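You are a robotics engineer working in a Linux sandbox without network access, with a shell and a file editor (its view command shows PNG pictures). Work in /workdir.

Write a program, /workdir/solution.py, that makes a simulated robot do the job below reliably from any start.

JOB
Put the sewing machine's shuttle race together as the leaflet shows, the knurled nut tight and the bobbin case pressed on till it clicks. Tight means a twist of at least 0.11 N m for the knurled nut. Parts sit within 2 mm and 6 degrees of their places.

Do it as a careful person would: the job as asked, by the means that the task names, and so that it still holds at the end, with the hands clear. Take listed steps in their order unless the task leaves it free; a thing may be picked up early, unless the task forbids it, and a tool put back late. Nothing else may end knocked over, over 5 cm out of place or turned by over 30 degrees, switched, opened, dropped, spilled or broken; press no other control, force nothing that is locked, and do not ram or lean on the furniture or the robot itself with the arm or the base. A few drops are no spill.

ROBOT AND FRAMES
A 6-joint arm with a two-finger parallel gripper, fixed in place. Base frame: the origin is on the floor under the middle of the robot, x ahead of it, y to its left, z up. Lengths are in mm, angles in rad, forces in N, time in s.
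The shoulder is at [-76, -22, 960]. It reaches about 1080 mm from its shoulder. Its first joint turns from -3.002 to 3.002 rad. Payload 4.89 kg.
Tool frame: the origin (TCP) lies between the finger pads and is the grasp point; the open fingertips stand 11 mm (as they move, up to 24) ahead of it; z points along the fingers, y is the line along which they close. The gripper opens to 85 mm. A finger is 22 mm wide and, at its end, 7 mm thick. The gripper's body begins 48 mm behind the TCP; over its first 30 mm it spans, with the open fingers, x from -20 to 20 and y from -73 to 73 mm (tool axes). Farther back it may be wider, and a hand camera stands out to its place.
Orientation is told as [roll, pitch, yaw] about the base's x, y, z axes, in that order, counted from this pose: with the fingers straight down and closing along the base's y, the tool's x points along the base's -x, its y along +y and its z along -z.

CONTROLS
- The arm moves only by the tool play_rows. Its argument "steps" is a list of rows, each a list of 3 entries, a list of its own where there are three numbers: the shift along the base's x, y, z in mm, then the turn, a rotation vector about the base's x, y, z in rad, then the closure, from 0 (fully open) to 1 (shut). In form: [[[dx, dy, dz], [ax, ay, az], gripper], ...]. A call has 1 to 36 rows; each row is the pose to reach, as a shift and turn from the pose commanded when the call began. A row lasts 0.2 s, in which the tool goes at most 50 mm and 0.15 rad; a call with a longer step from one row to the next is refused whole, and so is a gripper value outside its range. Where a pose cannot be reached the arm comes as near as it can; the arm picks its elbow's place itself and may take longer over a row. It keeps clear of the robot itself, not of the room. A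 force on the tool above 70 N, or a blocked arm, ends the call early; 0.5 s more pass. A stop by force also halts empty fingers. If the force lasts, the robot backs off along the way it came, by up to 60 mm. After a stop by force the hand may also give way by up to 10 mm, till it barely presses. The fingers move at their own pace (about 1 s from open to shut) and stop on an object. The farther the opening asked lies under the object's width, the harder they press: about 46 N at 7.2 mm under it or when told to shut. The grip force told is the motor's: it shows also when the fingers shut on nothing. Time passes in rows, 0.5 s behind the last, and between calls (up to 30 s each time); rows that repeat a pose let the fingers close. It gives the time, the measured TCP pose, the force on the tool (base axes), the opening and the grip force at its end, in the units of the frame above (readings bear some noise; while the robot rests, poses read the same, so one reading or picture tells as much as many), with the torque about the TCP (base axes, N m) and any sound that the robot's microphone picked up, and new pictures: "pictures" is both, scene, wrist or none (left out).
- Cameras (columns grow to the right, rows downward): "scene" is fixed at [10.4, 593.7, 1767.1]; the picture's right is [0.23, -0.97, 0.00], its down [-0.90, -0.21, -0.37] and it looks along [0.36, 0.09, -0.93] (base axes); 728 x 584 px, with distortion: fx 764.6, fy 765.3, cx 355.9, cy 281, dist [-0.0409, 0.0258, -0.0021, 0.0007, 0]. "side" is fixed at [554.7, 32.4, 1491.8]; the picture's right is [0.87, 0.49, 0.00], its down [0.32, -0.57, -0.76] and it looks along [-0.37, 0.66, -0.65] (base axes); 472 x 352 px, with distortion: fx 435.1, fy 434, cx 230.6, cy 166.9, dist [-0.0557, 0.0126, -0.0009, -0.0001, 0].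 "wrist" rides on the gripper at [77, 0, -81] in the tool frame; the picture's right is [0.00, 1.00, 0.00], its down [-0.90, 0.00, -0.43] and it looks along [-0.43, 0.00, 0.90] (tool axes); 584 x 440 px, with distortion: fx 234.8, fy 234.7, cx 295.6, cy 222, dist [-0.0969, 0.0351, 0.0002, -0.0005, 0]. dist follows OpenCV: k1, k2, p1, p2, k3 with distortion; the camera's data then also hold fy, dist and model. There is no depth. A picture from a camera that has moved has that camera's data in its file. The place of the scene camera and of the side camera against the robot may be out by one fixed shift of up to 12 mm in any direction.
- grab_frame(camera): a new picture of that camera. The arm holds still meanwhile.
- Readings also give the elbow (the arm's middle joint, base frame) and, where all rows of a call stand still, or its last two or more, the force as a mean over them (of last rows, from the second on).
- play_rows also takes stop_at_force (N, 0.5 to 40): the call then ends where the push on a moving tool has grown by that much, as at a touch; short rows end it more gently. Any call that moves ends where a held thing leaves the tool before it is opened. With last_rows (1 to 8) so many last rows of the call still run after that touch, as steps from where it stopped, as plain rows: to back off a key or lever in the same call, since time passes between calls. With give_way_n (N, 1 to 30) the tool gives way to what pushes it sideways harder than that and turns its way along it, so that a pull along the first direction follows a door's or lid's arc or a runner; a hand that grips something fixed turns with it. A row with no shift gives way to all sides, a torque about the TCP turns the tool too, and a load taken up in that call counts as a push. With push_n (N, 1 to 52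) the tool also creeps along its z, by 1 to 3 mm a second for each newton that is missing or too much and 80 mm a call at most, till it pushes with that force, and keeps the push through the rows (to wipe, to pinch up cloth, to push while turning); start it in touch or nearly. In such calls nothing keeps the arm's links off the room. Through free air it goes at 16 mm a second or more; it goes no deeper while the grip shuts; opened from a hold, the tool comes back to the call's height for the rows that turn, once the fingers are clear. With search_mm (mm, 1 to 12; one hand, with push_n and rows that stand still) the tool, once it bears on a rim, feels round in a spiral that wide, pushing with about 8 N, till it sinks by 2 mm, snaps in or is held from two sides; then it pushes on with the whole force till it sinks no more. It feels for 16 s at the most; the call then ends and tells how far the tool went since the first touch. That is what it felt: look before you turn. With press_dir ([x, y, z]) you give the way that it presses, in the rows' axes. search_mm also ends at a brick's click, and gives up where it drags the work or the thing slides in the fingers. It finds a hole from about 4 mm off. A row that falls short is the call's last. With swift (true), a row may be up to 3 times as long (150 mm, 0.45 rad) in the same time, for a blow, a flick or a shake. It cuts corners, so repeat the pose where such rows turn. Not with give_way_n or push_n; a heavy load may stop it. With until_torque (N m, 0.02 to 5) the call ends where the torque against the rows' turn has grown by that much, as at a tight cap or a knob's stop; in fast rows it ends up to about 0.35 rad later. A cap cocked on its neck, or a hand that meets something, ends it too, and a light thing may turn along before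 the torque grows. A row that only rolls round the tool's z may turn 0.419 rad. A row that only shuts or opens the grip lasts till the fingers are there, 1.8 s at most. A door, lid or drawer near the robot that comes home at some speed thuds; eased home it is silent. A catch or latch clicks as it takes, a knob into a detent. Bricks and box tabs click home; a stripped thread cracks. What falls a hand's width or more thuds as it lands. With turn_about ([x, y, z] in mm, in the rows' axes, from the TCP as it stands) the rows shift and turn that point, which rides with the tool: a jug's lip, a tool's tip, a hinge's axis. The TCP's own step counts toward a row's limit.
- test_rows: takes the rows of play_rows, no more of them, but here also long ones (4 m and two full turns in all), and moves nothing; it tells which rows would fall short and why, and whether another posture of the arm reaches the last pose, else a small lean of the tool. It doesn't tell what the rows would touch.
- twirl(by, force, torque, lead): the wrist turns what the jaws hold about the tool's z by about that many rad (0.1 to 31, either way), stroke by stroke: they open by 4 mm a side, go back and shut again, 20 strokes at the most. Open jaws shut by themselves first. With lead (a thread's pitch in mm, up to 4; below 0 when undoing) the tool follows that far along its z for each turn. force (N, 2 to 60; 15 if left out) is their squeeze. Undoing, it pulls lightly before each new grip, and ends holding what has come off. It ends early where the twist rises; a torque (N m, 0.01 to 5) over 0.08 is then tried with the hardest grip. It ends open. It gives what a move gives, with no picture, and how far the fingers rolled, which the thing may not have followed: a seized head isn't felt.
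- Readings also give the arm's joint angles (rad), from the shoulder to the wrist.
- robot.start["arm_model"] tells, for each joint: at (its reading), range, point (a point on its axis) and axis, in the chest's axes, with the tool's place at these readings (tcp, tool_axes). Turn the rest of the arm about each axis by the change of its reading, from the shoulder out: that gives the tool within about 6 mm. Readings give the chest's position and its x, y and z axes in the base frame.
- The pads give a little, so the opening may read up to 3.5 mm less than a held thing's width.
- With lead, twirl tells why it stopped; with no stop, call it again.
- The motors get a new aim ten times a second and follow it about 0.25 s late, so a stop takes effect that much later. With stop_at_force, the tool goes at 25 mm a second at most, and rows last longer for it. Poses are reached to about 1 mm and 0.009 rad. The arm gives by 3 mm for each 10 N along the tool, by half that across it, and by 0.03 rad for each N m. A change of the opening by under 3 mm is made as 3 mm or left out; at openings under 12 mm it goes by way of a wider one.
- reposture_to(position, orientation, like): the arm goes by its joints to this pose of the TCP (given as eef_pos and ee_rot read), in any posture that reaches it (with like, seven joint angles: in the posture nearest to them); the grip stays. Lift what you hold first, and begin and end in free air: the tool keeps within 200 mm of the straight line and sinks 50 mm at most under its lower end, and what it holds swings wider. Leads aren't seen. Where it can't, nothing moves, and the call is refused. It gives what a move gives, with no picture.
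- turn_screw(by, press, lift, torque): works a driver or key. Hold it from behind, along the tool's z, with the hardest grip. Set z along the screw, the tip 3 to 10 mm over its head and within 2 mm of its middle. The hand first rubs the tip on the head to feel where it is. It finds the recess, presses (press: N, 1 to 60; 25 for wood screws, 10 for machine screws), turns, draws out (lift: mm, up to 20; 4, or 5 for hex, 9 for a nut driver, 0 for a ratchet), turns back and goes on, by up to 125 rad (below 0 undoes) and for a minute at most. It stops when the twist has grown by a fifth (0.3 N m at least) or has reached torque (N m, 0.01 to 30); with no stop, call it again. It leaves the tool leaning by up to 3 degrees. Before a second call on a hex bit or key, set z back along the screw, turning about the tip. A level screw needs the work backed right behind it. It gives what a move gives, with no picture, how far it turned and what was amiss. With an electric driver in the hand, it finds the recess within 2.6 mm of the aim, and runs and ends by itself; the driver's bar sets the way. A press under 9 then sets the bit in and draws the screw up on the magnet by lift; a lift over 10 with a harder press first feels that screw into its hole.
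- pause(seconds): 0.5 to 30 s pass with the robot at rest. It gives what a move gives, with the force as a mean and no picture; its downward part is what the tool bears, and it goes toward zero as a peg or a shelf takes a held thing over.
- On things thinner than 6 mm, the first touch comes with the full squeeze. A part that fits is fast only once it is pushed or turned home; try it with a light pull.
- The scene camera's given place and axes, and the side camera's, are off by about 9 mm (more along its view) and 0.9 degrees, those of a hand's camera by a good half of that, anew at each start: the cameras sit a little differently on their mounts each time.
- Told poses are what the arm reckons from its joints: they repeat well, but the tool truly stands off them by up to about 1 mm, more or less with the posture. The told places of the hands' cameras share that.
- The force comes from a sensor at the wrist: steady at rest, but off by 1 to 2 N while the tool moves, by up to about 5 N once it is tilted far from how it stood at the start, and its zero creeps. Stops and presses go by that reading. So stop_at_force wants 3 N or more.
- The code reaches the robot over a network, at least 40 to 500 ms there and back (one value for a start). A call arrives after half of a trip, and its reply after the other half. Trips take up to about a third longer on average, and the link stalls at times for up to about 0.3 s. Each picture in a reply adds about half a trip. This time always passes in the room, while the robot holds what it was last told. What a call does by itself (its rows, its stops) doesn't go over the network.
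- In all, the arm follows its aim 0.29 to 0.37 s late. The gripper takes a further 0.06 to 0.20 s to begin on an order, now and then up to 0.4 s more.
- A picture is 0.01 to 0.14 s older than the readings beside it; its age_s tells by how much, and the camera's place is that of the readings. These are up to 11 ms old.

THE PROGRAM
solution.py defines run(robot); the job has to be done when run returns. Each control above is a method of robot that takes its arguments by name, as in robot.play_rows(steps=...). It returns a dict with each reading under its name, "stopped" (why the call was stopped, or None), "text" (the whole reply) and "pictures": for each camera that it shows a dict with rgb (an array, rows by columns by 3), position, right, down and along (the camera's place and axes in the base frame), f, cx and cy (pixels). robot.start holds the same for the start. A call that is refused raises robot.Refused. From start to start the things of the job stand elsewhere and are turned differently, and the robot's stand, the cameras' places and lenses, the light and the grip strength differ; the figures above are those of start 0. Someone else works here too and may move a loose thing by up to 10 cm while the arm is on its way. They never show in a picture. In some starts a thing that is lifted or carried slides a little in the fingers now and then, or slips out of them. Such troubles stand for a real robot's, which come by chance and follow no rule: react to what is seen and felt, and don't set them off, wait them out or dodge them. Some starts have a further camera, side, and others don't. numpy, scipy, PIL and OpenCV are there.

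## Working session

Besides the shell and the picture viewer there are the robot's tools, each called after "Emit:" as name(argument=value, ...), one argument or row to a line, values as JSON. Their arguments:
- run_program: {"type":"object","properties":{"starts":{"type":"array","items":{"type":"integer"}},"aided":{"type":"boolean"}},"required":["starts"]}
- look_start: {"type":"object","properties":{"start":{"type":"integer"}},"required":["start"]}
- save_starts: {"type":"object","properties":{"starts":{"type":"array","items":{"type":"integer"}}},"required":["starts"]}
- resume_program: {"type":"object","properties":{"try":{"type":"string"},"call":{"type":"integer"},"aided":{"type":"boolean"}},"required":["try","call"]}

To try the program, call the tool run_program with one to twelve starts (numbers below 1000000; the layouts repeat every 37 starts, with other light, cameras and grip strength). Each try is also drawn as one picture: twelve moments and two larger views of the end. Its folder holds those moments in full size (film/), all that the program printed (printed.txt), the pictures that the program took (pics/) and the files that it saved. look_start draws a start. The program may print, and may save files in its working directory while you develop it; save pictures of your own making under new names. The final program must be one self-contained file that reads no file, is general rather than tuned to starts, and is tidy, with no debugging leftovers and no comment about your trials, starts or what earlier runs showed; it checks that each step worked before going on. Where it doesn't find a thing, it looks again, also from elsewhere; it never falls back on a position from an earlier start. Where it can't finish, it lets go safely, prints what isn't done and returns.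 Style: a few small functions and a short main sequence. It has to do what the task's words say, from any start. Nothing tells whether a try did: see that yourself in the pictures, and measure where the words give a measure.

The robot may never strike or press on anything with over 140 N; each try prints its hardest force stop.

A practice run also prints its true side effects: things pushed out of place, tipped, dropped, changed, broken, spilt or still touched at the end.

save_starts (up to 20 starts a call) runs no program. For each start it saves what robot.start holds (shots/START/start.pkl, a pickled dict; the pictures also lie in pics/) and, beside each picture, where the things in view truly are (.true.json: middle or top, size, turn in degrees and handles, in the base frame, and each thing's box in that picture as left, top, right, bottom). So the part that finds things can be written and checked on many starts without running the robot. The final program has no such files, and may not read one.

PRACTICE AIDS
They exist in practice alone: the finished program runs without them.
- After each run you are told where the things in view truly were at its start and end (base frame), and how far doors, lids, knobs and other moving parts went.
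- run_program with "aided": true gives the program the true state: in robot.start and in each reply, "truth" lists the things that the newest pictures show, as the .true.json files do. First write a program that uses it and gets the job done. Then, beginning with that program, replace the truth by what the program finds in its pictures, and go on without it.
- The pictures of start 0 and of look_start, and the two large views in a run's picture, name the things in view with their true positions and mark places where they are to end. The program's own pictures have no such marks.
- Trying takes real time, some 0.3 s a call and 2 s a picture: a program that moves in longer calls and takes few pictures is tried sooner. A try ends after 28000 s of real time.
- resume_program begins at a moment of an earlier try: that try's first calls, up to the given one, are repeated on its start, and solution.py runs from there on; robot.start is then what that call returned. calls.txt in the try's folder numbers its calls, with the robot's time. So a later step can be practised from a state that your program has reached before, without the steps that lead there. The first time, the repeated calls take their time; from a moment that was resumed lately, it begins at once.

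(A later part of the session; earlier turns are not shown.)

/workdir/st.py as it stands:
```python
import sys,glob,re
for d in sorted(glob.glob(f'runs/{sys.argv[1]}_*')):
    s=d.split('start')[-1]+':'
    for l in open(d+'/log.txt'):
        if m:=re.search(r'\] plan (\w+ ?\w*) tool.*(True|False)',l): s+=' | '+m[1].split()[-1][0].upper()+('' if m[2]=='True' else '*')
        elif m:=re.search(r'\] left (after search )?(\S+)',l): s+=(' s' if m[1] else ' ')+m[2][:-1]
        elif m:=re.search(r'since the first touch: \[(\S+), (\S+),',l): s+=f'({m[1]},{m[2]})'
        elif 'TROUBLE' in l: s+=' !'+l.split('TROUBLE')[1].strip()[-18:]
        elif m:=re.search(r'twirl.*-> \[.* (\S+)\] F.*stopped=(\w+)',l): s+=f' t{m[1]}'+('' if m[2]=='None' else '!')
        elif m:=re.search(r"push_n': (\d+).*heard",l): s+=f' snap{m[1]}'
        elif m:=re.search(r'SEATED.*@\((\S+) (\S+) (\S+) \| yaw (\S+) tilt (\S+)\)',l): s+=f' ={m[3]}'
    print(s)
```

Emit:
run_program(
  starts=[118,124,125,126,127,128,129,130,131,132,133,134],
  aided=true,
)

```text
start 118: the program ran to its end; ended at 695 s after 228 calls; force stops 0; side effects: none; picture: runs/020_start118/film.png
truly, at the start (base frame, mm): shuttle hook middle [522.0, 711.0, 768.0], turned -53.0 degrees; orange bobbin middle [308.0, 689.0, 781.0], turned -45.0 degrees; race ring middle [564.0, 519.0, 773.0], turned 166.0 degrees; knurled nut middle [436.0, 728.0, 775.0], turned 115.0 degrees; bobbin case middle [224.0, 783.0, 767.0], turned 118.0 degrees; shuttle race block middle [414.0, 654.0, 792.0], turned -45.0 degrees; shuttle race work board middle [407.0, 647.0, 768.0], turned -45.0 degrees
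truly, at the end (base frame, mm): shuttle hook middle [417.0, 657.0, 803.0], turned -49.0 degrees; orange bobbin middle [414.0, 655.0, 806.0], turned -46.0 degrees; race ring middle [414.0, 654.0, 809.0], turned -45.0 degrees; knurled nut middle [387.0, 680.0, 816.0], turned 105.0 degrees; bobbin case middle [419.0, 659.0, 809.0], turned -44.0 degrees; shuttle race block middle [414.0, 654.0, 792.0], turned -44.0 degrees; shuttle race work board middle [407.0, 647.0, 768.0], turned -45.0 degrees; shuttle race leaflet middle [523.0, 891.0, 891.0], turned -45.0 degrees; left table drawer middle [326.0, 750.0, 666.0], slid to 0.0 (shut 0.0, open 240.0); phone pouch middle [803.0, 745.0, 765.0], its own corners [[667.0, 659.0, 759.0], [733.0, 592.0, 759.0], [930.0, 779.0, 761.0], [850.0, 885.0, 764.0]], 100% lying open
truly, parts that move: left table drawer slides from 0 (shut) to 240 (open) mm: 0 at the start, 0 to 0 on the way, 0 at the end; table leaf turns from 0 (shut) to 119 (open) degrees: -0 at the start, -0 to -0 on the way, -0 at the end; foot pressure screw turns from -180 (shut) to 180 (open) degrees: 0 at the start, 0 to 0 on the way, 0 at the end; presser foot slides from 0 (shut) to 10 (open) mm: 1 at the start, 1 to 1 on the way, 1 at the end; stitch length lever turns from 30 (shut) to -28 (open) degrees: 22 at the start, 22 to 22 on the way, 22 at the end; needle bar slides from -3 (shut) to 29 (open) mm: 29 at the start, 29 to 29 on the way, 29 at the end
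Trying again: the knurled nut does not come up.
The shuttle race is together.
calls 228 pics 75 clock 695.3 cpu 125

start 124: the program ran to its end; ended at 665 s after 232 calls; force stops 0; side effects: none; picture: runs/020_start124/film.png
truly, at the start (base frame, mm): shuttle hook middle [232.0, 807.0, 768.0], turned 127.0 degrees; orange bobbin middle [272.0, 654.0, 781.0], turned -45.0 degrees; race ring middle [489.0, 518.0, 778.0], turned -85.0 degrees; knurled nut middle [335.0, 515.0, 775.0], turned 126.0 degrees; bobbin case middle [311.0, 713.0, 779.0], turned -142.0 degrees
truly, at the end (base frame, mm): shuttle hook middle [380.0, 621.0, 803.0], turned -47.0 degrees; orange bobbin middle [377.0, 619.0, 806.0], turned -45.0 degrees; race ring middle [378.0, 619.0, 809.0], turned -45.0 degrees; knurled nut middle [351.0, 645.0, 816.0], turned 114.0 degrees; bobbin case middle [382.0, 623.0, 809.0], turned -44.0 degrees; shuttle race block middle [378.0, 619.0, 792.0], turned -45.0 degrees; shuttle race work board middle [371.0, 612.0, 768.0], turned -45.0 degrees; shuttle race leaflet middle [488.0, 856.0, 891.0], turned -45.0 degrees; left table drawer middle [291.0, 715.0, 666.0], slid to 0.0 (shut 0.0, open 240.0); phone pouch middle [768.0, 710.0, 765.0], its own corners [[631.0, 623.0, 759.0], [698.0, 557.0, 759.0], [894.0, 744.0, 761.0], [815.0, 849.0, 764.0]], 100% lying open
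truly, parts that move: left table drawer slides from 0 (shut) to 240 (open) mm: 0 at the start, 0 to 0 on the way, 0 at the end; table leaf turns from 0 (shut) to 119 (open) degrees: -0 at the start, -0 to -0 on the way, -0 at the end; needle bar slides from -3 (shut) to 29 (open) mm: 29 at the start, 29 to 29 on the way, 29 at the end; foot pressure screw turns from -180 (shut) to 180 (open) degrees: 0 at the start, 0 to 0 on the way, 0 at the end; presser foot slides from 0 (shut) to 10 (open) mm: 1 at the start, 1 to 1 on the way, 1 at the end; stitch length lever turns from 30 (shut) to -28 (open) degrees: 22 at the start, 22 to 22 on the way, 22 at the end
The shuttle race is together.
calls 232 pics 77 clock 665.4 cpu 120

start 125: the program ran to its end; ended at 706 s after 237 calls; force stops 0; side effects: none; picture: runs/020_start125/film.png
truly, at the start (base frame, mm): shuttle hook middle [898.0, 318.0, 768.0], turned 2.0 degrees; orange bobbin middle [855.0, 170.0, 781.0], turned -90.0 degrees; race ring middle [945.0, -143.0, 771.0], turned 126.0 degrees; knurled nut middle [836.0, 59.0, 775.0], turned -21.0 degrees; bobbin case middle [807.0, 253.0, 776.0], turned -108.0 degrees
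truly, at the end (base frame, mm): shuttle hook middle [909.0, 70.0, 803.0], turned -89.0 degrees; orange bobbin middle [906.0, 69.0, 806.0], turned -88.0 degrees; race ring middle [905.0, 69.0, 809.0], turned -90.0 degrees; knurled nut middle [905.0, 108.0, 816.0], turned -35.0 degrees; bobbin case middle [913.0, 70.0, 809.0], turned -90.0 degrees; shuttle race block middle [905.0, 70.0, 792.0], turned -90.0 degrees; shuttle race work board middle [895.0, 70.0, 768.0], turned -90.0 degrees; shuttle race leaflet middle [1150.0, 160.0, 891.0], turned -90.0 degrees; left table drawer middle [911.0, 200.0, 666.0], slid to 0.0 (shut 0.0, open 240.0)
truly, parts that move: left table drawer slides from 0 (shut) to 240 (open) mm: 0 at the start, 0 to 0 on the way, 0 at the end; table leaf turns from 0 (shut) to 119 (open) degrees: -0 at the start, -0 to -0 on the way, -0 at the end; foot pressure screw turns from -180 (shut) to 180 (open) degrees: 0 at the start, 0 to 0 on the way, 0 at the end; thread take-up lever slides from -35 (shut) to 12 (open) mm: -35 at the start, -35 to -35 on the way, -35 at the end; needle bar slides from -3 (shut) to 29 (open) mm: 29 at the start, 29 to 29 on the way, 29 at the end; thread tension dial turns from -120 (shut) to 120 (open) degrees: 0 at the start, 0 to 0 on the way, 0 at the end; presser foot slides from 0 (shut) to 10 (open) mm: 1 at the start, 1 to 1 on the way, 1 at the end; stitch length lever turns from 30 (shut) to -28 (open) degrees: 22 at the start, 22 to 22 on the way, 22 at the end
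The shuttle race is together.
calls 237 pics 78 clock 706.0 cpu 121

start 126: the program ran to its end; ended at 824 s after 280 calls; force stops 0; side effects: none; picture: runs/020_start126/film.png
truly, at the start (base frame, mm): shuttle hook middle [937.0, -21.0, 782.0], turned -157.0 degrees; orange bobbin middle [855.0, 220.0, 781.0], turned -90.0 degrees; race ring middle [1000.0, 126.0, 772.0], turned -90.0 degrees; knurled nut middle [870.0, -93.0, 767.0], turned 1.0 degrees; bobbin case middle [844.0, -3.0, 776.0], turned 76.0 degrees
truly, at the end (base frame, mm): shuttle hook middle [909.0, 120.0, 803.0], turned -92.0 degrees; orange bobbin middle [905.0, 120.0, 806.0], turned -90.0 degrees; race ring middle [905.0, 120.0, 809.0], turned -90.0 degrees; knurled nut middle [905.0, 158.0, 816.0], turned 9.0 degrees; bobbin case middle [912.0, 121.0, 809.0], turned -88.0 degrees; shuttle race block middle [905.0, 120.0, 792.0], turned -90.0 degrees; shuttle race work board middle [895.0, 120.0, 768.0], turned -90.0 degrees; shuttle race leaflet middle [1150.0, 210.0, 891.0], turned -90.0 degrees; left table drawer middle [911.0, 250.0, 666.0], slid to 0.0 (shut 0.0, open 240.0)
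truly, parts that move: left table drawer slides from 0 (shut) to 240 (open) mm: 0 at the start, 0 to 0 on the way, 0 at the end; table leaf turns from 0 (shut) to 119 (open) degrees: -0 at the start, -0 to -0 on the way, -0 at the end; needle bar slides from -3 (shut) to 29 (open) mm: 29 at the start, 29 to 29 on the way, 29 at the end; thread tension dial turns from -120 (shut) to 120 (open) degrees: 0 at the start, 0 to 0 on the way, 0 at the end; presser foot slides from 0 (shut) to 10 (open) mm: 1 at the start, 1 to 1 on the way, 1 at the end
Trying again: a move was stopped.
The shuttle race is together.
calls 280 pics 87 clock 823.7 cpu 138

start 127: the program ran to its end; ended at 780 s after 258 calls; force stops 0; side effects: none; picture: runs/020_start127/film.png
truly, at the start (base frame, mm): shuttle hook middle [439.0, 679.0, 777.0], turned -30.0 degrees; orange bobbin middle [343.0, 583.0, 781.0], turned -45.0 degrees; race ring middle [650.0, 493.0, 771.0], turned 16.0 degrees; knurled nut middle [620.0, 369.0, 766.0], turned 79.0 degrees; bobbin case middle [318.0, 654.0, 776.0], turned 43.0 degrees; shuttle race block middle [449.0, 548.0, 792.0], turned -45.0 degrees; shuttle race work board middle [442.0, 541.0, 768.0], turned -45.0 degrees
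truly, at the end (base frame, mm): shuttle hook middle [451.0, 553.0, 803.0], turned -42.0 degrees; orange bobbin middle [449.0, 551.0, 806.0], turned -27.0 degrees; race ring middle [449.0, 550.0, 809.0], turned -45.0 degrees; knurled nut middle [422.0, 577.0, 816.0], turned 64.0 degrees; bobbin case middle [454.0, 555.0, 809.0], turned -44.0 degrees; shuttle race block middle [449.0, 550.0, 792.0], turned -45.0 degrees; shuttle race work board middle [442.0, 541.0, 768.0], turned -45.0 degrees; shuttle race leaflet middle [558.0, 785.0, 891.0], turned -45.0 degrees; left table drawer middle [361.0, 645.0, 666.0], slid to 0.0 (shut 0.0, open 240.0); phone pouch middle [838.0, 640.0, 765.0], its own corners [[702.0, 553.0, 759.0], [768.0, 486.0, 759.0], [965.0, 673.0, 761.0], [886.0, 779.0, 764.0]], 100% lying open
truly, parts that move: left table drawer slides from 0 (shut) to 240 (open) mm: 0 at the start, 0 to 0 on the way, 0 at the end; table leaf turns from 0 (shut) to 119 (open) degrees: -0 at the start, -0 to -0 on the way, -0 at the end; presser foot slides from 0 (shut) to 10 (open) mm: 1 at the start, 1 to 1 on the way, 1 at the end; slide plate slides from 0 (shut) to 52 (open) mm: 0 at the start, 0 to 0 on the way, 0 at the end; stitch length lever turns from 30 (shut) to -28 (open) degrees: 22 at the start, 22 to 22 on the way, 22 at the end; needle bar slides from -3 (shut) to 29 (open) mm: 29 at the start, 29 to 29 on the way, 29 at the end
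Trying again: the race ring slipped out.
The shuttle race is together.
calls 258 pics 86 clock 779.4 cpu 128

start 128: the program ran to its end; ended at 521 s after 203 calls; force stops 0; side effects: none; picture: runs/020_start128/film.png
truly, at the start (base frame, mm): shuttle hook middle [399.0, 626.0, 777.0], turned -98.0 degrees; orange bobbin middle [378.0, 690.0, 781.0], turned -45.0 degrees; race ring middle [612.0, 670.0, 770.0], turned -41.0 degrees; knurled nut middle [533.0, 468.0, 775.0], turned 177.0 degrees; bobbin case middle [407.0, 795.0, 777.0], turned 21.0 degrees
truly, at the end (base frame, mm): shuttle hook middle [486.0, 657.0, 803.0], turned -46.0 degrees; orange bobbin middle [484.0, 655.0, 806.0], turned -45.0 degrees; race ring middle [484.0, 655.0, 809.0], turned -45.0 degrees; knurled nut middle [533.0, 468.0, 775.0], turned 177.0 degrees; bobbin case middle [407.0, 795.0, 777.0], turned 21.0 degrees; shuttle race leaflet middle [507.0, 971.0, 891.0], turned -45.0 degrees; left table drawer middle [397.0, 751.0, 666.0], slid to 0.0 (shut 0.0, open 240.0); shuttle race block middle [484.0, 654.0, 792.0], turned -45.0 degrees; shuttle race work board middle [477.0, 647.0, 768.0], turned -45.0 degrees; table leaf middle [721.0, 1006.0, 749.0], turned to -0.0 degrees (shut 0.0, open 119.0)
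truly, parts that move: left table drawer slides from 0 (shut) to 240 (open) mm: 0 at the start, 0 to 0 on the way, 0 at the end; table leaf turns from 0 (shut) to 119 (open) degrees: -0 at the start, -0 to -0 on the way, -0 at the end; needle bar slides from -3 (shut) to 29 (open) mm: 29 at the start, 29 to 29 on the way, 29 at the end; presser foot slides from 0 (shut) to 10 (open) mm: 1 at the start, 1 to 1 on the way, 1 at the end; thread tension dial turns from -120 (shut) to 120 (open) degrees: 0 at the start, 0 to 0 on the way, 0 at the end; thread take-up lever slides from -35 (shut) to 12 (open) mm: -35 at the start, -35 to -35 on the way, -35 at the end; foot pressure screw turns from -180 (shut) to 180 (open) degrees: 0 at the start, 0 to 0 on the way, 0 at the end; stitch length lever turns from 30 (shut) to -28 (open) degrees: 22 at the start, 22 to 22 on the way, 22 at the end
EXC ^^
  File "solution.py", line 355, in sweep
    np.add.at(stamp, (spots.imag.astype(int), spots.real.astype(int)), -along * np.sign(along))
    ~~~~~~~~~^^^^^^^^^^^^^^^^^^^^^^^^^^^^^^^^^^^^^^^^^^^^^^^^^^^^^^^^^^^^^^^^^^^^^^^^^^^^^^^^^^
IndexError: index 190 is out of bounds for axis 0 with size 189

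calls 203 pics 84 clock 521.3 cpu 165

start 129: the program ran to its end; ended at 751 s after 226 calls; force stops 0; side effects: none; picture: runs/020_start129/film.png
truly, at the start (base frame, mm): shuttle hook middle [441.0, 888.0, 777.0], turned -68.0 degrees; orange bobbin middle [414.0, 725.0, 781.0], turned -45.0 degrees; race ring middle [689.0, 649.0, 773.0], turned -64.0 degrees; knurled nut middle [577.0, 530.0, 775.0], turned -11.0 degrees; bobbin case middle [467.0, 612.0, 776.0], turned -70.0 degrees
truly, at the end (base frame, mm): shuttle hook middle [523.0, 693.0, 803.0], turned -44.0 degrees; orange bobbin middle [520.0, 691.0, 806.0], turned -45.0 degrees; race ring middle [520.0, 690.0, 809.0], turned -45.0 degrees; knurled nut middle [493.0, 717.0, 816.0], turned -25.0 degrees; bobbin case middle [525.0, 695.0, 809.0], turned -44.0 degrees; shuttle race block middle [520.0, 690.0, 792.0], turned -45.0 degrees; shuttle race work board middle [513.0, 682.0, 768.0], turned -45.0 degrees; shuttle race leaflet middle [632.0, 922.0, 891.0], turned -44.0 degrees; left table drawer middle [432.0, 786.0, 666.0], slid to 0.0 (shut 0.0, open 240.0)
truly, parts that move: left table drawer slides from 0 (shut) to 240 (open) mm: 0 at the start, 0 to 0 on the way, 0 at the end; table leaf turns from 0 (shut) to 119 (open) degrees: -0 at the start, -0 to -0 on the way, -0 at the end; needle bar slides from -3 (shut) to 29 (open) mm: 29 at the start, 29 to 29 on the way, 29 at the end; thread tension dial turns from -120 (shut) to 120 (open) degrees: 0 at the start, 0 to 0 on the way, 0 at the end; foot pressure screw turns from -180 (shut) to 180 (open) degrees: 0 at the start, 0 to 0 on the way, 0 at the end; slide plate slides from 0 (shut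) to 52 (open) mm: 0 at the start, 0 to 0 on the way, 0 at the end; presser foot slides from 0 (shut) to 10 (open) mm: 1 at the start, 1 to 1 on the way, 1 at the end; presser foot lever turns from 0 (shut) to 80 (open) degrees: -0 at the start, -0 to -0 on the way, -0 at the end
The shuttle race is together.
calls 226 pics 77 clock 751.0 cpu 132

start 130: the program ran to its end; ended at 768 s after 233 calls; force stops 0; side effects: none; picture: runs/020_start130/film.png
truly, at the start (base frame, mm): shuttle hook middle [969.0, 56.0, 783.0], turned -70.0 degrees; orange bobbin middle [855.0, 270.0, 781.0], turned -90.0 degrees; race ring middle [860.0, 24.0, 773.0], turned 130.0 degrees; knurled nut middle [805.0, 287.0, 775.0], turned -11.0 degrees; bobbin case middle [827.0, 225.0, 776.0], turned -43.0 degrees
truly, at the end (base frame, mm): shuttle hook middle [909.0, 170.0, 803.0], turned -90.0 degrees; orange bobbin middle [905.0, 170.0, 806.0], turned -91.0 degrees; race ring middle [906.0, 170.0, 809.0], turned -90.0 degrees; knurled nut middle [906.0, 208.0, 816.0], turned -24.0 degrees; bobbin case middle [912.0, 170.0, 809.0], turned -89.0 degrees; shuttle race block middle [906.0, 170.0, 792.0], turned -90.0 degrees; shuttle race work board middle [895.0, 170.0, 768.0], turned -90.0 degrees; shuttle race leaflet middle [1150.0, 260.0, 891.0], turned -90.0 degrees; left table drawer middle [911.0, 300.0, 666.0], slid to 0.0 (shut 0.0, open 240.0)
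truly, parts that move: left table drawer slides from 0 (shut) to 240 (open) mm: 0 at the start, 0 to 0 on the way, 0 at the end; table leaf turns from 0 (shut) to 119 (open) degrees: -0 at the start, -0 to -0 on the way, -0 at the end; needle bar slides from -3 (shut) to 29 (open) mm: 29 at the start, 29 to 29 on the way, 29 at the end; presser foot slides from 0 (shut) to 10 (open) mm: 1 at the start, 1 to 1 on the way, 1 at the end; thread take-up lever slides from -35 (shut) to 12 (open) mm: -35 at the start, -35 to -35 on the way, -35 at the end
The shuttle race is together.
calls 233 pics 76 clock 767.8 cpu 125

start 131: the program ran to its end; ended at 720 s after 235 calls; force stops 0; side effects: none; picture: runs/020_start131/film.png
truly, at the start (base frame, mm): shuttle hook middle [368.0, 772.0, 777.0], turned -2.0 degrees; orange bobbin middle [378.0, 689.0, 781.0], turned -45.0 degrees; race ring middle [604.0, 533.0, 777.0], turned 155.0 degrees; knurled nut middle [700.0, 519.0, 766.0], turned -141.0 degrees; bobbin case middle [296.0, 724.0, 776.0], turned 152.0 degrees
truly, at the end (base frame, mm): shuttle hook middle [487.0, 656.0, 803.0], turned -44.0 degrees; orange bobbin middle [485.0, 653.0, 806.0], turned -44.0 degrees; race ring middle [484.0, 654.0, 809.0], turned -44.0 degrees; knurled nut middle [457.0, 680.0, 816.0], turned -150.0 degrees; bobbin case middle [489.0, 658.0, 809.0], turned -44.0 degrees; shuttle race block middle [484.0, 654.0, 792.0], turned -45.0 degrees; shuttle race work board middle [477.0, 647.0, 768.0], turned -45.0 degrees; shuttle race leaflet middle [594.0, 891.0, 891.0], turned -45.0 degrees; left table drawer middle [397.0, 750.0, 666.0], slid to 0.0 (shut 0.0, open 240.0)
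truly, parts that move: left table drawer slides from 0 (shut) to 240 (open) mm: 0 at the start, 0 to 0 on the way, 0 at the end; table leaf turns from 0 (shut) to 119 (open) degrees: -0 at the start, -0 to -0 on the way, -0 at the end; thread take-up lever slides from -35 (shut) to 12 (open) mm: -35 at the start, -35 to -35 on the way, -35 at the end; needle bar slides from -3 (shut) to 29 (open) mm: 29 at the start, 29 to 29 on the way, 29 at the end; thread tension dial turns from -120 (shut) to 120 (open) degrees: 0 at the start, 0 to 0 on the way, 0 at the end; foot pressure screw turns from -180 (shut) to 180 (open) degrees: 0 at the start, 0 to 0 on the way, 0 at the end; presser foot slides from 0 (shut) to 10 (open) mm: 1 at the start, 1 to 1 on the way, 1 at the end; slide plate slides from 0 (shut) to 52 (open) mm: 0 at the start, 0 to 0 on the way, 0 at the end
The shuttle race is together.
calls 235 pics 82 clock 720.4 cpu 130

start 132: the program ran to its end; ended at 694 s after 209 calls; force stops 0; side effects: none; picture: runs/020_start132/film.png
truly, at the start (base frame, mm): shuttle hook middle [532.0, 785.0, 777.0], turned -113.0 degrees; orange bobbin middle [449.0, 689.0, 781.0], turned -45.0 degrees; race ring middle [640.0, 556.0, 777.0], turned 86.0 degrees; knurled nut middle [770.0, 497.0, 766.0], turned 42.0 degrees; bobbin case middle [412.0, 838.0, 767.0], turned 82.0 degrees
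truly, at the end (base frame, mm): shuttle hook middle [557.0, 657.0, 803.0], turned -45.0 degrees; orange bobbin middle [555.0, 654.0, 806.0], turned -45.0 degrees; race ring middle [555.0, 655.0, 809.0], turned -45.0 degrees; knurled nut middle [528.0, 681.0, 816.0], turned 35.0 degrees; bobbin case middle [559.0, 659.0, 809.0], turned -45.0 degrees; shuttle race block middle [555.0, 654.0, 792.0], turned -45.0 degrees; shuttle race work board middle [548.0, 647.0, 768.0], turned -45.0 degrees; shuttle race leaflet middle [664.0, 891.0, 891.0], turned -45.0 degrees
truly, parts that move: left table drawer slides from 0 (shut) to 240 (open) mm: 0 at the start, 0 to 0 on the way, 0 at the end; table leaf turns from 0 (shut) to 119 (open) degrees: -0 at the start, -0 to -0 on the way, -0 at the end; needle bar slides from -3 (shut) to 29 (open) mm: 29 at the start, 29 to 29 on the way, 29 at the end; presser foot slides from 0 (shut) to 10 (open) mm: 1 at the start, 1 to 1 on the way, 1 at the end; thread take-up lever slides from -35 (shut) to 12 (open) mm: -35 at the start, -35 to -35 on the way, -35 at the end; thread tension dial turns from -120 (shut) to 120 (open) degrees: 0 at the start, 0 to 0 on the way, 0 at the end; stitch length lever turns from 30 (shut) to -28 (open) degrees: 22 at the start, 22 to 22 on the way, 22 at the end
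The shuttle race is together.
calls 209 pics 70 clock 694.2 cpu 137

start 133: the program ran to its end; ended at 744 s after 230 calls; force stops 0; side effects: none; picture: runs/020_start133/film.png
truly, at the start (base frame, mm): shuttle hook middle [515.0, 619.0, 782.0], turned 64.0 degrees; orange bobbin middle [307.0, 690.0, 781.0], turned -45.0 degrees; race ring middle [550.0, 471.0, 769.0], turned -165.0 degrees; knurled nut middle [323.0, 834.0, 775.0], turned -53.0 degrees; bobbin case middle [557.0, 668.0, 767.0], turned -44.0 degrees; shuttle race block middle [413.0, 654.0, 792.0], turned -45.0 degrees; shuttle race work board middle [406.0, 647.0, 768.0], turned -45.0 degrees
truly, at the end (base frame, mm): shuttle hook middle [416.0, 656.0, 803.0], turned -45.0 degrees; orange bobbin middle [414.0, 654.0, 806.0], turned -44.0 degrees; race ring middle [414.0, 654.0, 809.0], turned -45.0 degrees; knurled nut middle [387.0, 681.0, 816.0], turned -69.0 degrees; bobbin case middle [418.0, 659.0, 809.0], turned -45.0 degrees; shuttle race block middle [414.0, 654.0, 792.0], turned -45.0 degrees; shuttle race work board middle [406.0, 647.0, 768.0], turned -45.0 degrees; shuttle race leaflet middle [523.0, 891.0, 891.0], turned -45.0 degrees; left table drawer middle [326.0, 751.0, 666.0], slid to 0.0 (shut 0.0, open 240.0); phone pouch middle [803.0, 746.0, 765.0], its own corners [[666.0, 659.0, 759.0], [733.0, 592.0, 759.0], [929.0, 779.0, 761.0], [850.0, 885.0, 764.0]], 100% lying open
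truly, parts that move: left table drawer slides from 0 (shut) to 240 (open) mm: 0 at the start, 0 to 0 on the way, 0 at the end; table leaf turns from 0 (shut) to 119 (open) degrees: -0 at the start, -0 to -0 on the way, -0 at the end; needle bar slides from -3 (shut) to 29 (open) mm: 29 at the start, 29 to 29 on the way, 29 at the end; presser foot slides from 0 (shut) to 10 (open) mm: 1 at the start, 1 to 1 on the way, 1 at the end
The shuttle race is together.
calls 230 pics 80 clock 743.7 cpu 143

start 134: the program ran to its end; ended at 750 s after 235 calls; force stops 0; side effects: none; picture: runs/020_start134/film.png
truly, at the start (base frame, mm): shuttle hook middle [368.0, 916.0, 773.0], turned 152.0 degrees; orange bobbin middle [308.0, 760.0, 781.0], turned -45.0 degrees; race ring middle [566.0, 645.0, 778.0], turned 83.0 degrees; knurled nut middle [455.0, 538.0, 775.0], turned 110.0 degrees; bobbin case middle [218.0, 848.0, 767.0], turned -143.0 degrees
truly, at the end (base frame, mm): shuttle hook middle [415.0, 728.0, 803.0], turned -42.0 degrees; orange bobbin middle [413.0, 725.0, 806.0], turned -47.0 degrees; race ring middle [413.0, 725.0, 809.0], turned -45.0 degrees; knurled nut middle [386.0, 752.0, 816.0], turned 105.0 degrees; bobbin case middle [418.0, 730.0, 809.0], turned -45.0 degrees; shuttle race block middle [413.0, 725.0, 792.0], turned -45.0 degrees; shuttle race work board middle [407.0, 718.0, 768.0], turned -45.0 degrees; shuttle race leaflet middle [523.0, 962.0, 891.0], turned -45.0 degrees; left table drawer middle [326.0, 821.0, 666.0], slid to 0.0 (shut 0.0, open 240.0); phone pouch middle [803.0, 816.0, 765.0], its own corners [[667.0, 729.0, 759.0], [733.0, 663.0, 759.0], [930.0, 850.0, 761.0], [850.0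, 955.0, 764.0]], 100% lying open
truly, parts that move: left table drawer slides from 0 (shut) to 240 (open) mm: 0 at the start, 0 to 0 on the way, 0 at the end; table leaf turns from 0 (shut) to 119 (open) degrees: -0 at the start, -0 to -0 on the way, -0 at the end; foot pressure screw turns from -180 (shut) to 180 (open) degrees: 0 at the start, 0 to 0 on the way, 0 at the end; thread tension dial turns from -120 (shut) to 120 (open) degrees: 0 at the start, 0 to 0 on the way, 0 at the end
The shuttle race is together.
calls 235 pics 76 clock 749.6 cpu 122
```

```bash
cd /workdir && python3 st.py 020 | cut -c1-250; cut -c1-230 runs/020_start128/log.txt | tail -42; cat src/c_vision.py | sed -n 1,196p
```

```text
118: | H 0.6 =26.7 | B 0.4 =34.5 | R 0.4 =36.6 | N 5.0 t71.9 t69.4 t68.6! | N !t does not come up =42.8 | C 2.1 snap34 =33.7
124: | H 10.3 10.5 10.2 10.4 10.4 10.2 10.4 0.2 =26.7 | B 0.7 =34.4 | R -0.5 =37.0 | N 5.8 t74.6 t72.6! =42.2 | C 0.9 snap24 =33.2
125: | H 0.0 =26.5 | B 0.0 =34.0 | R 0.3 =36.6 | N 5.1 t72.7 t71.7 t71.4! =42.0 | C 11.4 11.3 11.1 11.1 11.3 11.4 11.2 11.2 11.3(1.6,0.6) s1.0 snap24 =33.1
126: | H 0.2 =25.9 | B 0.2 =34.0 | R* !a move was stopped | R -0.3 =36.8 | N* | N* | N 5.3 t71.6 t70.5 t70.1! =41.7 | C 1.6 snap24 =32.7
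127: | H 0.4 =27.2 | B 3.9 4.2 3.9 3.9 3.8 3.8 4.0 3.9 4.0(-1.3,3.1) s4.1 0.3 =34.7 | R !e ring slipped out | R -0.0 =36.9 | N 5.4 t72.9 t70.2! =42.1 | C 1.2 snap34 =33.4
128: | H -0.1 =26.2 | B 0.0 =33.8 | R 0.5
129: | H 0.0 =26.3 | B 0.3 =34.2 | R* | R -0.3 =36.8 | N 5.3 t72.4 t69.6 t69.7! =42.1 | C 10.7 0.6 snap34 =33.4
130: | H* | H -0.1 =26.6 | B -0.0 =34.0 | R 0.2 =36.8 | N 5.2 t71.9 t70.6 t70.6! =41.4 | C 0.8 snap34 =33.5
131: | H 0.2 =26.3 | B -0.3 =34.0 | R 0.0 =36.6 | N 8.5 4.6 t71.8 t70.5 t70.4! =41.6 | C 11.4 11.3 1.2 snap34 =33.4
132: | H -0.3 =26.1 | B -0.8 =33.7 | R 0.3 =36.2 | N 5.0 t71.3 t69.8 t69.6! =41.4 | C 0.7 snap24 =32.9
133: | H 0.0 =26.3 | B 0.0 =34.5 | R 0.0 =36.8 | N 9.8 5.7 t75.3 t73.2 t72.9! =42.1 | C 1.1 snap24 =33.0
134: | H* | H -0.1 =26.5 | B -0.0 =34.1 | R -0.2 =36.4 | N 4.9 t71.9 t70.8 t70.8! =41.8 | C 1.1 snap34 =32.9
[92 p37 t216] inspect race ring @(79.3 100.0 -2.2 | yaw 3.8 tilt 12.8) 0.41  TRUE mid(79.5 101.8 3.4) yaw 4 tilt 14
[92 p37 t216] plan race ring tool @(77.2 128.8 23.1 | yaw -86.2 tilt 177.8) width 14.90 goal @(-0.0 -0.0 36.6 | yaw -0.0 tilt 0.0) True  TRUE mid(79.5 101.8 3.4) yaw 4 tilt 14
[96 p38 t233] before pick race ring @(79.2 100.2 -2.1 | yaw 3.6 tilt 12.9) 0.41 (-0.06 0.22 0.13 | -0.1 0.1 -0.2)  TRUE mid(79.5 101.8 3.4) yaw 4 tilt 14
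[99 p39 t237] gripped race ring (-0.83 0.40 0.45 | -0.3 0.2 0.2) 15.20  TRUE mid(78.8 101.1 4.4) yaw 3 tilt 15
[103 p40 t242] in hand race ring @(-0.5 -0.8 58.5 | yaw -0.8 tilt 0.6) 0.33 142.61 (0.19 -0.31 0.50 | -0.0 0.0 1.0) slid @(-1.1 -2.2 59.8 | yaw -0.8 tilt 1.6) 0.42 245.27 1.46  TRUE mid(-1.1 -1.4 65.4) yaw -1 tilt 2
[103 p40 t242] race (-0.09 -0.22 0.00 | 0.0 0.0 0.4) 0.34
   <108> play_rows {'stop_at_force': 4} -> [ 0.2 22.8 68.1] F[0.8, -0.4, 0.8] M[0.07, 0.08, 0.03] w15.2 g48.3 stopped=stopped in row 29: the force on the tool changed by as much as was ask :: 
[108 p42 t252] left 0.58 (-0.23 0.57 37.03 | 0.4 0.0 -0.2)
[118 p45 t274] race (0.19 0.11 0.00 | 0.0 0.0 -0.8) 0.28
[118 p45 t274] inspect race ring @(-0.0 0.8 36.2 | yaw 1.1 tilt 0.0) 0.30  TRUE mid(-0.5 0.8 42.4) yaw 0 tilt 0
[136 p54 t320] inspect race ring @(76.4 170.7 0.6 | yaw 163.0 tilt 164.7) 0.08  TRUE mid(-0.5 0.8 42.4) yaw 0 tilt 0
[142 p57 t340] inspect race ring @(-277.0 167.1 4.1 | yaw 139.3 tilt 163.0) 0.08  TRUE mid(-0.5 0.8 42.4) yaw 0 tilt 0
[148 p60 t360] inspect race ring @(-155.4 -50.7 -1.2 | yaw 0.5 tilt 180.0) 0.00  TRUE mid(-0.5 0.8 42.4) yaw 0 tilt 0
[154 p63 t379] race (0.02 -0.04 0.00 | 0.0 0.0 0.3) 0.23
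[154 p63 t379] inspect race ring @(-0.1 0.9 40.7 | yaw -173.0 tilt 176.4) 0.26  TRUE mid(-0.5 0.8 42.4) yaw 0 tilt 0
[160 p66 t398] race (0.20 0.20 0.00 | 0.0 0.0 0.1) 0.22
[160 p66 t398] inspect race ring @(-0.2 0.1 36.2 | yaw -6.8 tilt 0.0) 0.26  TRUE mid(-0.7 0.6 42.4) yaw 0 tilt 0
[166 p69 t418] race (-0.35 0.17 0.00 | 0.0 0.0 -0.3) 0.21
[166 p69 t418] inspect race ring @(-0.7 -0.0 40.3 | yaw -175.4 tilt 180.0) 0.29  TRUE mid(-0.3 0.5 42.4) yaw 0 tilt 0
[195 p81 t488] inspect race ring @(163.7 236.1 14.8 | yaw -80.2 tilt 80.9) 0.15  TRUE mid(-0.3 0.5 42.4) yaw 0 tilt 0
Traceback (most recent call last):
  File "solution.py", line 1251, in run
    try: _run(r)
         ~~~~^^^
  File "solution.py", line 1194, in run
    fit(bench, part)
    ~~~^^^^^^^^^^^^^
  File "solution.py", line 1170, in fit
    frame = bench.find(part)
  File "solution.py", line 867, in find
    frame = self.inspect(part, guess, thorough=bool(yaw))
  File "solution.py", line 850, in inspect
    frame = identify(part, views, guess, ground, thorough)
  File "solution.py", line 563, in identify
    best = best_fit(part, [guess] + [frame for group, half in searches for _, frame in sweep(
                                                                                       ~~~~~^
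  File "solution.py", line 355, in sweep
    np.add.at(stamp, (spots.imag.astype(int), spots.real.astype(int)), -along * np.sign(along))
    ~~~~~~~~~^^^^^^^^^^^^^^^^^^^^^^^^^^^^^^^^^^^^^^^^^^^^^^^^^^^^^^^^^^^^^^^^^^^^^^^^^^^^^^^^^^
IndexError: index 190 is out of bounds for axis 0 with size 189


# ---------------------------------------------------------------- vision

def grain(image):
    """Edge directions as doubled angles: about 1 in size on a clear edge, 0 on plain ground."""
    slope = cv2.Scharr(image, -1, 1, 0) + 1j * cv2.Scharr(image, -1, 0, 1)
    power = (np.abs(slope) ** 2).sum(2)
    floor = 8 * np.median(power[power > 0]) + 3000 if power.any() else 1
    return ((slope ** 2).sum(2) / (power + floor)).astype(np.complex64)


def square_to(runs):
    return unit(runs)[:, ::-1] * (-1, 1)


class View:
    """One picture, its camera's pose, and the (shape, pose) pairs that may hide things in it."""

    def __init__(self, picture, mount=np.eye(4), screens=()):
        axes = np.transpose([picture[key] for key in ("right", "down", "along")])
        self.told = pose(picture["position"], turn_of(axes))
        self.pose, self.screens, self.lens = self.told @ mount, list(screens), picture
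        self.image = cv2.GaussianBlur(16 * np.sqrt(picture["rgb"].astype(np.float32) + 8), (0, 0), 0.6)
        self.grain = grain(self.image)
        self.noise = 3 + 2 * np.median(norm(self.image[:, 1:] - self.image[:, :-1], axis=2))

    @property
    def eye(self):
        return self.pose[:3, 3]

    def project(self, points):
        local = (points - self.eye) @ self.pose[:3, :3]
        depth = np.maximum(local[..., 2], 0.4 * norm(local, axis=-1))
        x, y = local[..., 0] / depth, local[..., 1] / depth
        (k1, k2, p1, p2, k3), lens, r2 = self.lens["dist"], self.lens, x * x + y * y
        bulge = 1 + r2 * (k1 + r2 * (k2 + r2 * k3))
        u = x * bulge + 2 * p1 * x * y + p2 * (r2 + 2 * x * x)
        v = y * bulge + 2 * p2 * x * y + p1 * (r2 + 2 * y * y)
        return np.stack([lens["f"] * u + lens["cx"], lens["fy"] * v + lens["cy"]], -1)

    def sample(self, pixels):
        return cv2.remap(self.image, pixels.astype(np.float32), None, cv2.INTER_CUBIC,
                         borderMode=cv2.BORDER_REPLICATE)

    def edges(self, shape, frame, quick=False):
        """The shape's edge samples that can be seen: points and directions in its own frame."""
        rays = unit(apply(inv(frame), self.eye) - shape.points)
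        pick = np.flatnonzero(np.abs((rays * shape.facing).sum(1)) < np.sin(5 * DEG))
        steps = (np.geomspace(2.7, 32, 11) if quick else np.geomspace(2.7, 120, 45)) - 2
        paths = shape.points[pick, None] + steps[:, None] * rays[pick, None]
        free = shape.distance(paths).min(1) > -0.15
        for other, place in () if quick else self.screens:
            if other is not shape:
                free[free] = other.distance(apply(inv(place) @ frame, paths[free])).min(1) > -0.5
        pixels = self.project(apply(frame, shape.points[pick]))
        free &= ((pixels > 5) & (pixels < np.array(self.image.shape[1::-1]) - 6)).all(1)
        return shape.points[pick[free]], shape.ways[pick[free]]

    def match(self, shape, frame, reach):
        """Pairs each visible sample with an edge in the picture, at most reach pixels across.

        Gives the samples, the pixels found, the edges' run in the picture and the pairs' weights.
        """
        points, ways = self.edges(shape, frame)
        pixels = self.project(apply(frame, points))
        run = 1.5 * (self.project(apply(frame, points + ways)) - pixels)
        if not len(points):
            return points, pixels, run, np.zeros(0)
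        across, steps = square_to(run), np.arange(-reach - 0.75, reach + 0.8, 0.25)
        profile = np.mean([self.sample((pixels + k * unit(run))[:, None] + steps[:, None] * across[:, None])
                           for k in (-1.2, 0, 1.2)], 0)
        slope, steps = norm(profile[:, 4:] - profile[:, :-4], axis=2), steps[3:-3]
        before, peak, after = slope[:, :-2], slope[:, 1:-1], slope[:, 2:]
        merit = (peak >= before) * (peak > after) * np.sqrt(peak) * np.exp(-(steps / reach) ** 2)
        best = np.arange(len(points)), merit.argmax(1)
        bend = np.minimum(before[best] + after[best] - 2 * peak[best], -1e-6)
        offset = steps[best[1]] + np.clip((before[best] - after[best]) / bend / 8, -0.25, 0.25)
        weight = (merit[best] > 0) * peak[best] ** 2 / (peak[best] ** 2 + self.noise ** 2)
        return points, pixels + offset[:, None] * across, run, weight

    def support(self, shape, frame):
        """Pixels of the shape's edges that the picture bears out, and pixels of them in view."""
        points, found, run, weight = self.match(shape, frame, 2)
        pixels, length, way = self.project(apply(frame, points)), norm(run, axis=1), unit(run) @ (1, 1j)
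        apart = ((pixels[:, None] - pixels) @ (1, 1j)) * way.conj()
        alike = np.maximum(((way[:, None] * way.conj()) ** 2).real, 0)
        length /= np.maximum((np.exp(-apart.real ** 2 / 12 - apart.imag ** 2 / 2) * alike) @ length / 6.2, 1)
        seen = -(ndimage.map_coordinates(self.grain, found.T[::-1], order=1) * way.conj() ** 2).real
        seen *= (weight > 0) * np.exp(-0.8 * norm(found - pixels, axis=1) ** 2)
        return np.array([seen @ length, length.sum() + 1e-6])

    def misfit(self, frame, matched):
        points, pixels, run, weight = matched
        return weight * ((self.project(apply(frame, points)) - pixels) * square_to(run)).sum(1)

    def spots(self, known, level):
        """Points at a height where the picture is busy with edges that no known thing explains."""
        plain = np.ones(self.grain.shape, bool)
        for shape, frame in known:
            pixels = self.project(apply(frame, self.edges(shape, frame)[0])).astype(int)
            plain[pixels[:, 1], pixels[:, 0]] = False
        field = self.grain * np.abs(self.grain) ** 3 * (ndimage.distance_transform_edt(plain) > 5)
        busy = ndimage.gaussian_filter(np.abs(field), 7) - np.abs(ndimage.gaussian_filter(field, 7))
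        rows, columns = np.nonzero((busy == ndimage.maximum_filter(busy, 27)) & (busy > 0.04))
        lens = self.lens
        matrix = np.array([[lens["f"], 0, lens["cx"]], [0, lens["fy"], lens["cy"]], [0, 0, 1]])
        flat = [cv2.undistortPoints(np.float32(pixel), matrix, np.array(lens["dist"])).ravel()
                for pixel in zip(columns, rows)]
        rays = [self.pose[:3, :3] @ (*xy, 1) for xy in flat]
        return [self.eye + ray * (level - self.eye[2]) / ray[2] for ray in rays]

    def yellowness(self, centre):
        """About 0.6 on brass, 0.25 on wood and 0 on steel."""
        pixels = self.project(centre + np.array(list(product((-4, 0, 4), repeat=3))))
        red, green, blue = np.median((self.sample(pixels[None])[0] / 16) ** 2, 0)
        return (green - blue) / red

    def ripple(self, frame, inner, outer):
        """How much the shade varies along the spokes of a flat ring: about 0.05 on a plain face."""
        spokes = np.array(Round(1, (0, 1)).spokes(18))[:, None] * np.linspace(inner, outer, 8)[:, None]
        shades = self.sample(self.project(apply(frame, spokes)))
        return norm(np.ptp(shades, axis=1), axis=1).mean() / norm(shades, axis=2).mean()


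def sweep(shape, views, frames, half, step, rises=(0,)):
    """Slides the shape, in each of the poses, up to half mm aside and up by each of the rises.

    Gives (score, pose) for the best place of each, the best first.
    """
    centre = np.mean([apply(frame, shape.middle) for frame in frames], 0)
    size = fft.next_fast_len(int(2 * (half + 1.2 * shape.radius + 8) / step))
    ticks = np.arange(size) - size // 2
    ground = centre + step * np.stack([*np.meshgrid(ticks, ticks), np.zeros((size, size))], -1)
    blur = np.exp(-14 * (fft.fftfreq(size) ** 2 + fft.fftfreq(size)[:, None] ** 2)).astype(np.float32)
    fields = [blur * fft.fft2(grain(view.sample(view.project(ground)))) for view in views]
    near, found = np.flatnonzero(np.abs(ticks) * step <= half), []

    def cell(view, points):
        rays = points - view.eye
        flat = (view.eye + rays * (centre[2] - view.eye[2]) / rays[:, 2:] - centre) / step
        return flat[:, 0] + 1j * flat[:, 1]

    for frame in frames:
        total, length = 0, 1
        for view, field in zip(views, fields):
            points, ways = view.edges(shape, frame, quick=True)
            spots = cell(view, apply(frame, points))
            along, spots = (cell(view, apply(frame, points + ways)) - spots) * step, np.round(spots)
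            stamp = np.zeros((size, size), np.complex64)
            np.add.at(stamp, (spots.imag.astype(int), spots.real.astype(int)), -along * np.sign(along))
            stamp /= np.maximum(np.abs(stamp) / 1.5, 1)
            score = fft.ifft2(field * fft.fft2(stamp).conj()).real
            total += np.array([score[np.ix_((near + int(k.imag)) % size, (near + int(k.real)) % size)]
                               for k in np.round(cell(view, centre + np.outer(rises, Z)))])
            length += np.abs(stamp).sum()
        level, row, column = np.unravel_index(total.argmax(), total.shape)
        shift = step * ticks[near[column]], step * ticks[near[row]], rises[level]
        found.append((total.max() / np.sqrt(length * len(views)), pose(shift) @ frame))
    return sorted(found, key=lambda hit: -hit[0])


def refine(shape, frame, views, reaches=(4, 3, 2, 1.5), slack=(9, 9, 9, 0.3, 0.3, 0.3), along=np.eye(4)):
    """Fits a pose to the pictures. Slack is how far it may shift and turn, in the given axes."""
    axes, change = pose(apply(frame, shape.middle), turn_of(along)), np.zeros(6)

    def placed(v):
        return axes @ pose(v[:3] * slack[:3], v[3:] * slack[3:]) @ inv(axes) @ frame

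    for reach in reaches:
        matches = [view.match(shape, placed(change), reach) for view in views]

        def errors(v):
            moved = placed(v)
            return np.concatenate([view.misfit(moved, m) for view, m in zip(views, matches)])

        change = settle(errors, change, reach)
    return placed(change)


def agreement(shape, frame, views):
    """How well the pictures bear a pose out: 0.45 and more where it is right."""
    return np.divide(*np.sum([view.support(shape, frame) for view in views], 0))


def settle(errors, start, reach):
    """Robust Gauss-Newton steps on pixel errors, with a unit prior on every unknown."""
    values = start.copy()
    for _ in range(3):
        now = errors(values)
        slopes = np.array([(errors(values + 1e-3 * axis) - now) / 1e-3 for axis in np.eye(len(values))])
        weighted = slopes / (1 + (now / (0.3 * reach)) ** 2)
        values -= np.linalg.solve(weighted @ slopes.T + np.eye(len(values)), weighted @ now + values)
    return values
```

```bash
cd /workdir && cat show.py; cut -c1-200 runs/020_start128/log.txt | head -20; python3 show.py runs/020_start128 "0,0,38" 70 43 44 45 40 61 62 2>&1 | tail -3
```

```text
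from data import *
import sys
# show.py run x,y,z half pic...   (pic numbers as in log.txt)
race,mount,pics=pickle.load(open(sys.argv[1]+'/pics.pkl','rb'))
c=apply(race,eval(sys.argv[2])); half=float(sys.argv[3]); ims=[]
for k in sys.argv[4:]:
    p=pics[int(k)-1]; v=View(p['pictures']['wrist'],mount)
    im=crop(v,c,half,400) if half else cv2.resize(v.lens['rgb'][...,::-1],(584,440))
    cv2.putText(im,k,(5,20),0,0.7,(0,255,255),2); ims.append(im)
cv2.imwrite('v/a.png',sheet(ims,min(len(ims),4 if half else 3)))
[3 p2 t7] rough 0.66 0.36 (0.00 0.03 0.00 | 0.0 -0.0 0.1)
[12 p6 t29] survey [0.36, 0.4, 0.48, 0.35, 0.38] race [483.8 654.2 766.6] -45.09 mount (-3.45 -3.16 -3.35 | 0.2 0.3 0.4) (-0.03 -0.26 0.00 | 0.0 0.0 -0.1)
[30 p15 t80] inspect shuttle hook @(-43.0 -82.0 0.3 | yaw -51.6 tilt 0.0) 0.52  TRUE mid(-39.9 -80.0 10.4) yaw -53 tilt 0
[30 p15 t80] plan shuttle hook tool @(-43.0 -82.0 34.5 | yaw -111.6 tilt 180.0) width 5.00 goal @(0.0 0.0 26.5 | yaw 0.0 tilt 0.0) True  TRUE mid(-39.9 -80.0 10.4) yaw -53 tilt 0
[34 p16 t96] before pick shuttle hook @(-42.7 -82.1 0.3 | yaw -51.8 tilt 0.0) 0.51 (0.23 0.15 -0.01 | -0.0 0.0 -0.1)  TRUE mid(-39.9 -80.0 10.4) yaw -53 tilt 0
[37 p17 t100] gripped shuttle hook (0.27 -0.05 0.15 | -0.1 0.1 -0.1) 5.30  TRUE mid(-39.9 -80.0 10.4) yaw -53 tilt 0
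[41 p18 t106] in hand shuttle hook @(-0.0 0.3 43.7 | yaw -0.0 tilt 0.3) 0.46 91.95 (-0.05 -0.04 -0.13 | -0.0 0.0 -0.1) slid @(1.1 -1.8 44.3 | yaw -1.5 tilt 10.5) 0.48 101.86 1.52  TRUE mid(0.2 4.2 54.
[41 p18 t106] race (-0.19 0.16 0.00 | 0.0 0.0 -0.2) 0.38
   <46> play_rows {'stop_at_force': 4} -> [-0.1  0.3 60.6] F[0.3, 0.3, 0.7] M[-0.01, 0.01, 0.0] w5.3 g44.3 stopped=stopped in row 29: the force on the tool changed by as much as was ask :: 
[46 p20 t116] left -0.10 (0.01 0.20 26.40 | 0.2 0.0 0.2)
[55 p23 t134] race (0.22 -0.36 0.00 | 0.0 0.0 0.0) 0.36
[55 p23 t134] inspect shuttle hook @(-0.6 0.2 26.2 | yaw -0.9 tilt 0.0) 0.60  TRUE mid(-0.5 3.7 36.4) yaw -1 tilt 0
[55 p23 t134] SEATED shuttle hook @(-0.6 0.2 26.2 | yaw -0.9 tilt 0.0) (-0.56 0.20 26.18 | -0.0 0.0 -0.9)  TRUE mid(-0.5 3.7 36.4) yaw -1 tilt 0
[61 p26 t151] inspect bobbin @(-99.7 -50.3 8.9 | yaw 12.9 tilt 0.0) 0.52  TRUE mid(-100.0 -49.7 14.4) yaw 0 tilt 0
[61 p26 t151] plan bobbin tool @(-99.7 -50.3 35.9 | yaw -92.1 tilt 180.0) width 20.30 goal @(-0.6 0.2 33.8 | yaw 12.9 tilt 0.0) True  TRUE mid(-100.0 -49.7 14.4) yaw 0 tilt 0
[64 p27 t164] before pick bobbin @(-99.6 -50.4 8.9 | yaw 12.9 tilt 0.0) 0.60 (0.10 -0.05 -0.02 | 0.0 -0.0 0.0)  TRUE mid(-100.0 -49.7 14.4) yaw 0 tilt 0
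[67 p28 t168] gripped bobbin (0.04 0.10 -0.01 | 0.2 -0.0 0.0) 20.50  TRUE mid(-100.0 -49.7 14.4) yaw 0 tilt 0
[72 p29 t173] in hand bobbin @(-1.3 0.6 54.8 | yaw 12.9 tilt 0.2) 0.49 70.13 (-0.00 0.24 0.08 | -0.0 -0.0 0.0) slid @(-1.3 2.1 53.1 | yaw 12.9 tilt 1.2) 0.53 75.66 0.32  TRUE mid(-1.2 1.6 60.4) yaw 0 
[72 p29 t173] race (-0.04 0.19 -0.00 | 0.0 0.0 0.1) 0.35
   <77> play_rows {'stop_at_force': 4} -> [-0.2  0.1 60.9] F[0.2, -0.1, 1.1] M[0.02, 0.01, 0.01] w20.5 g47.4 stopped=stopped in row 29: the force on the tool changed by as much as was ask :: 
```

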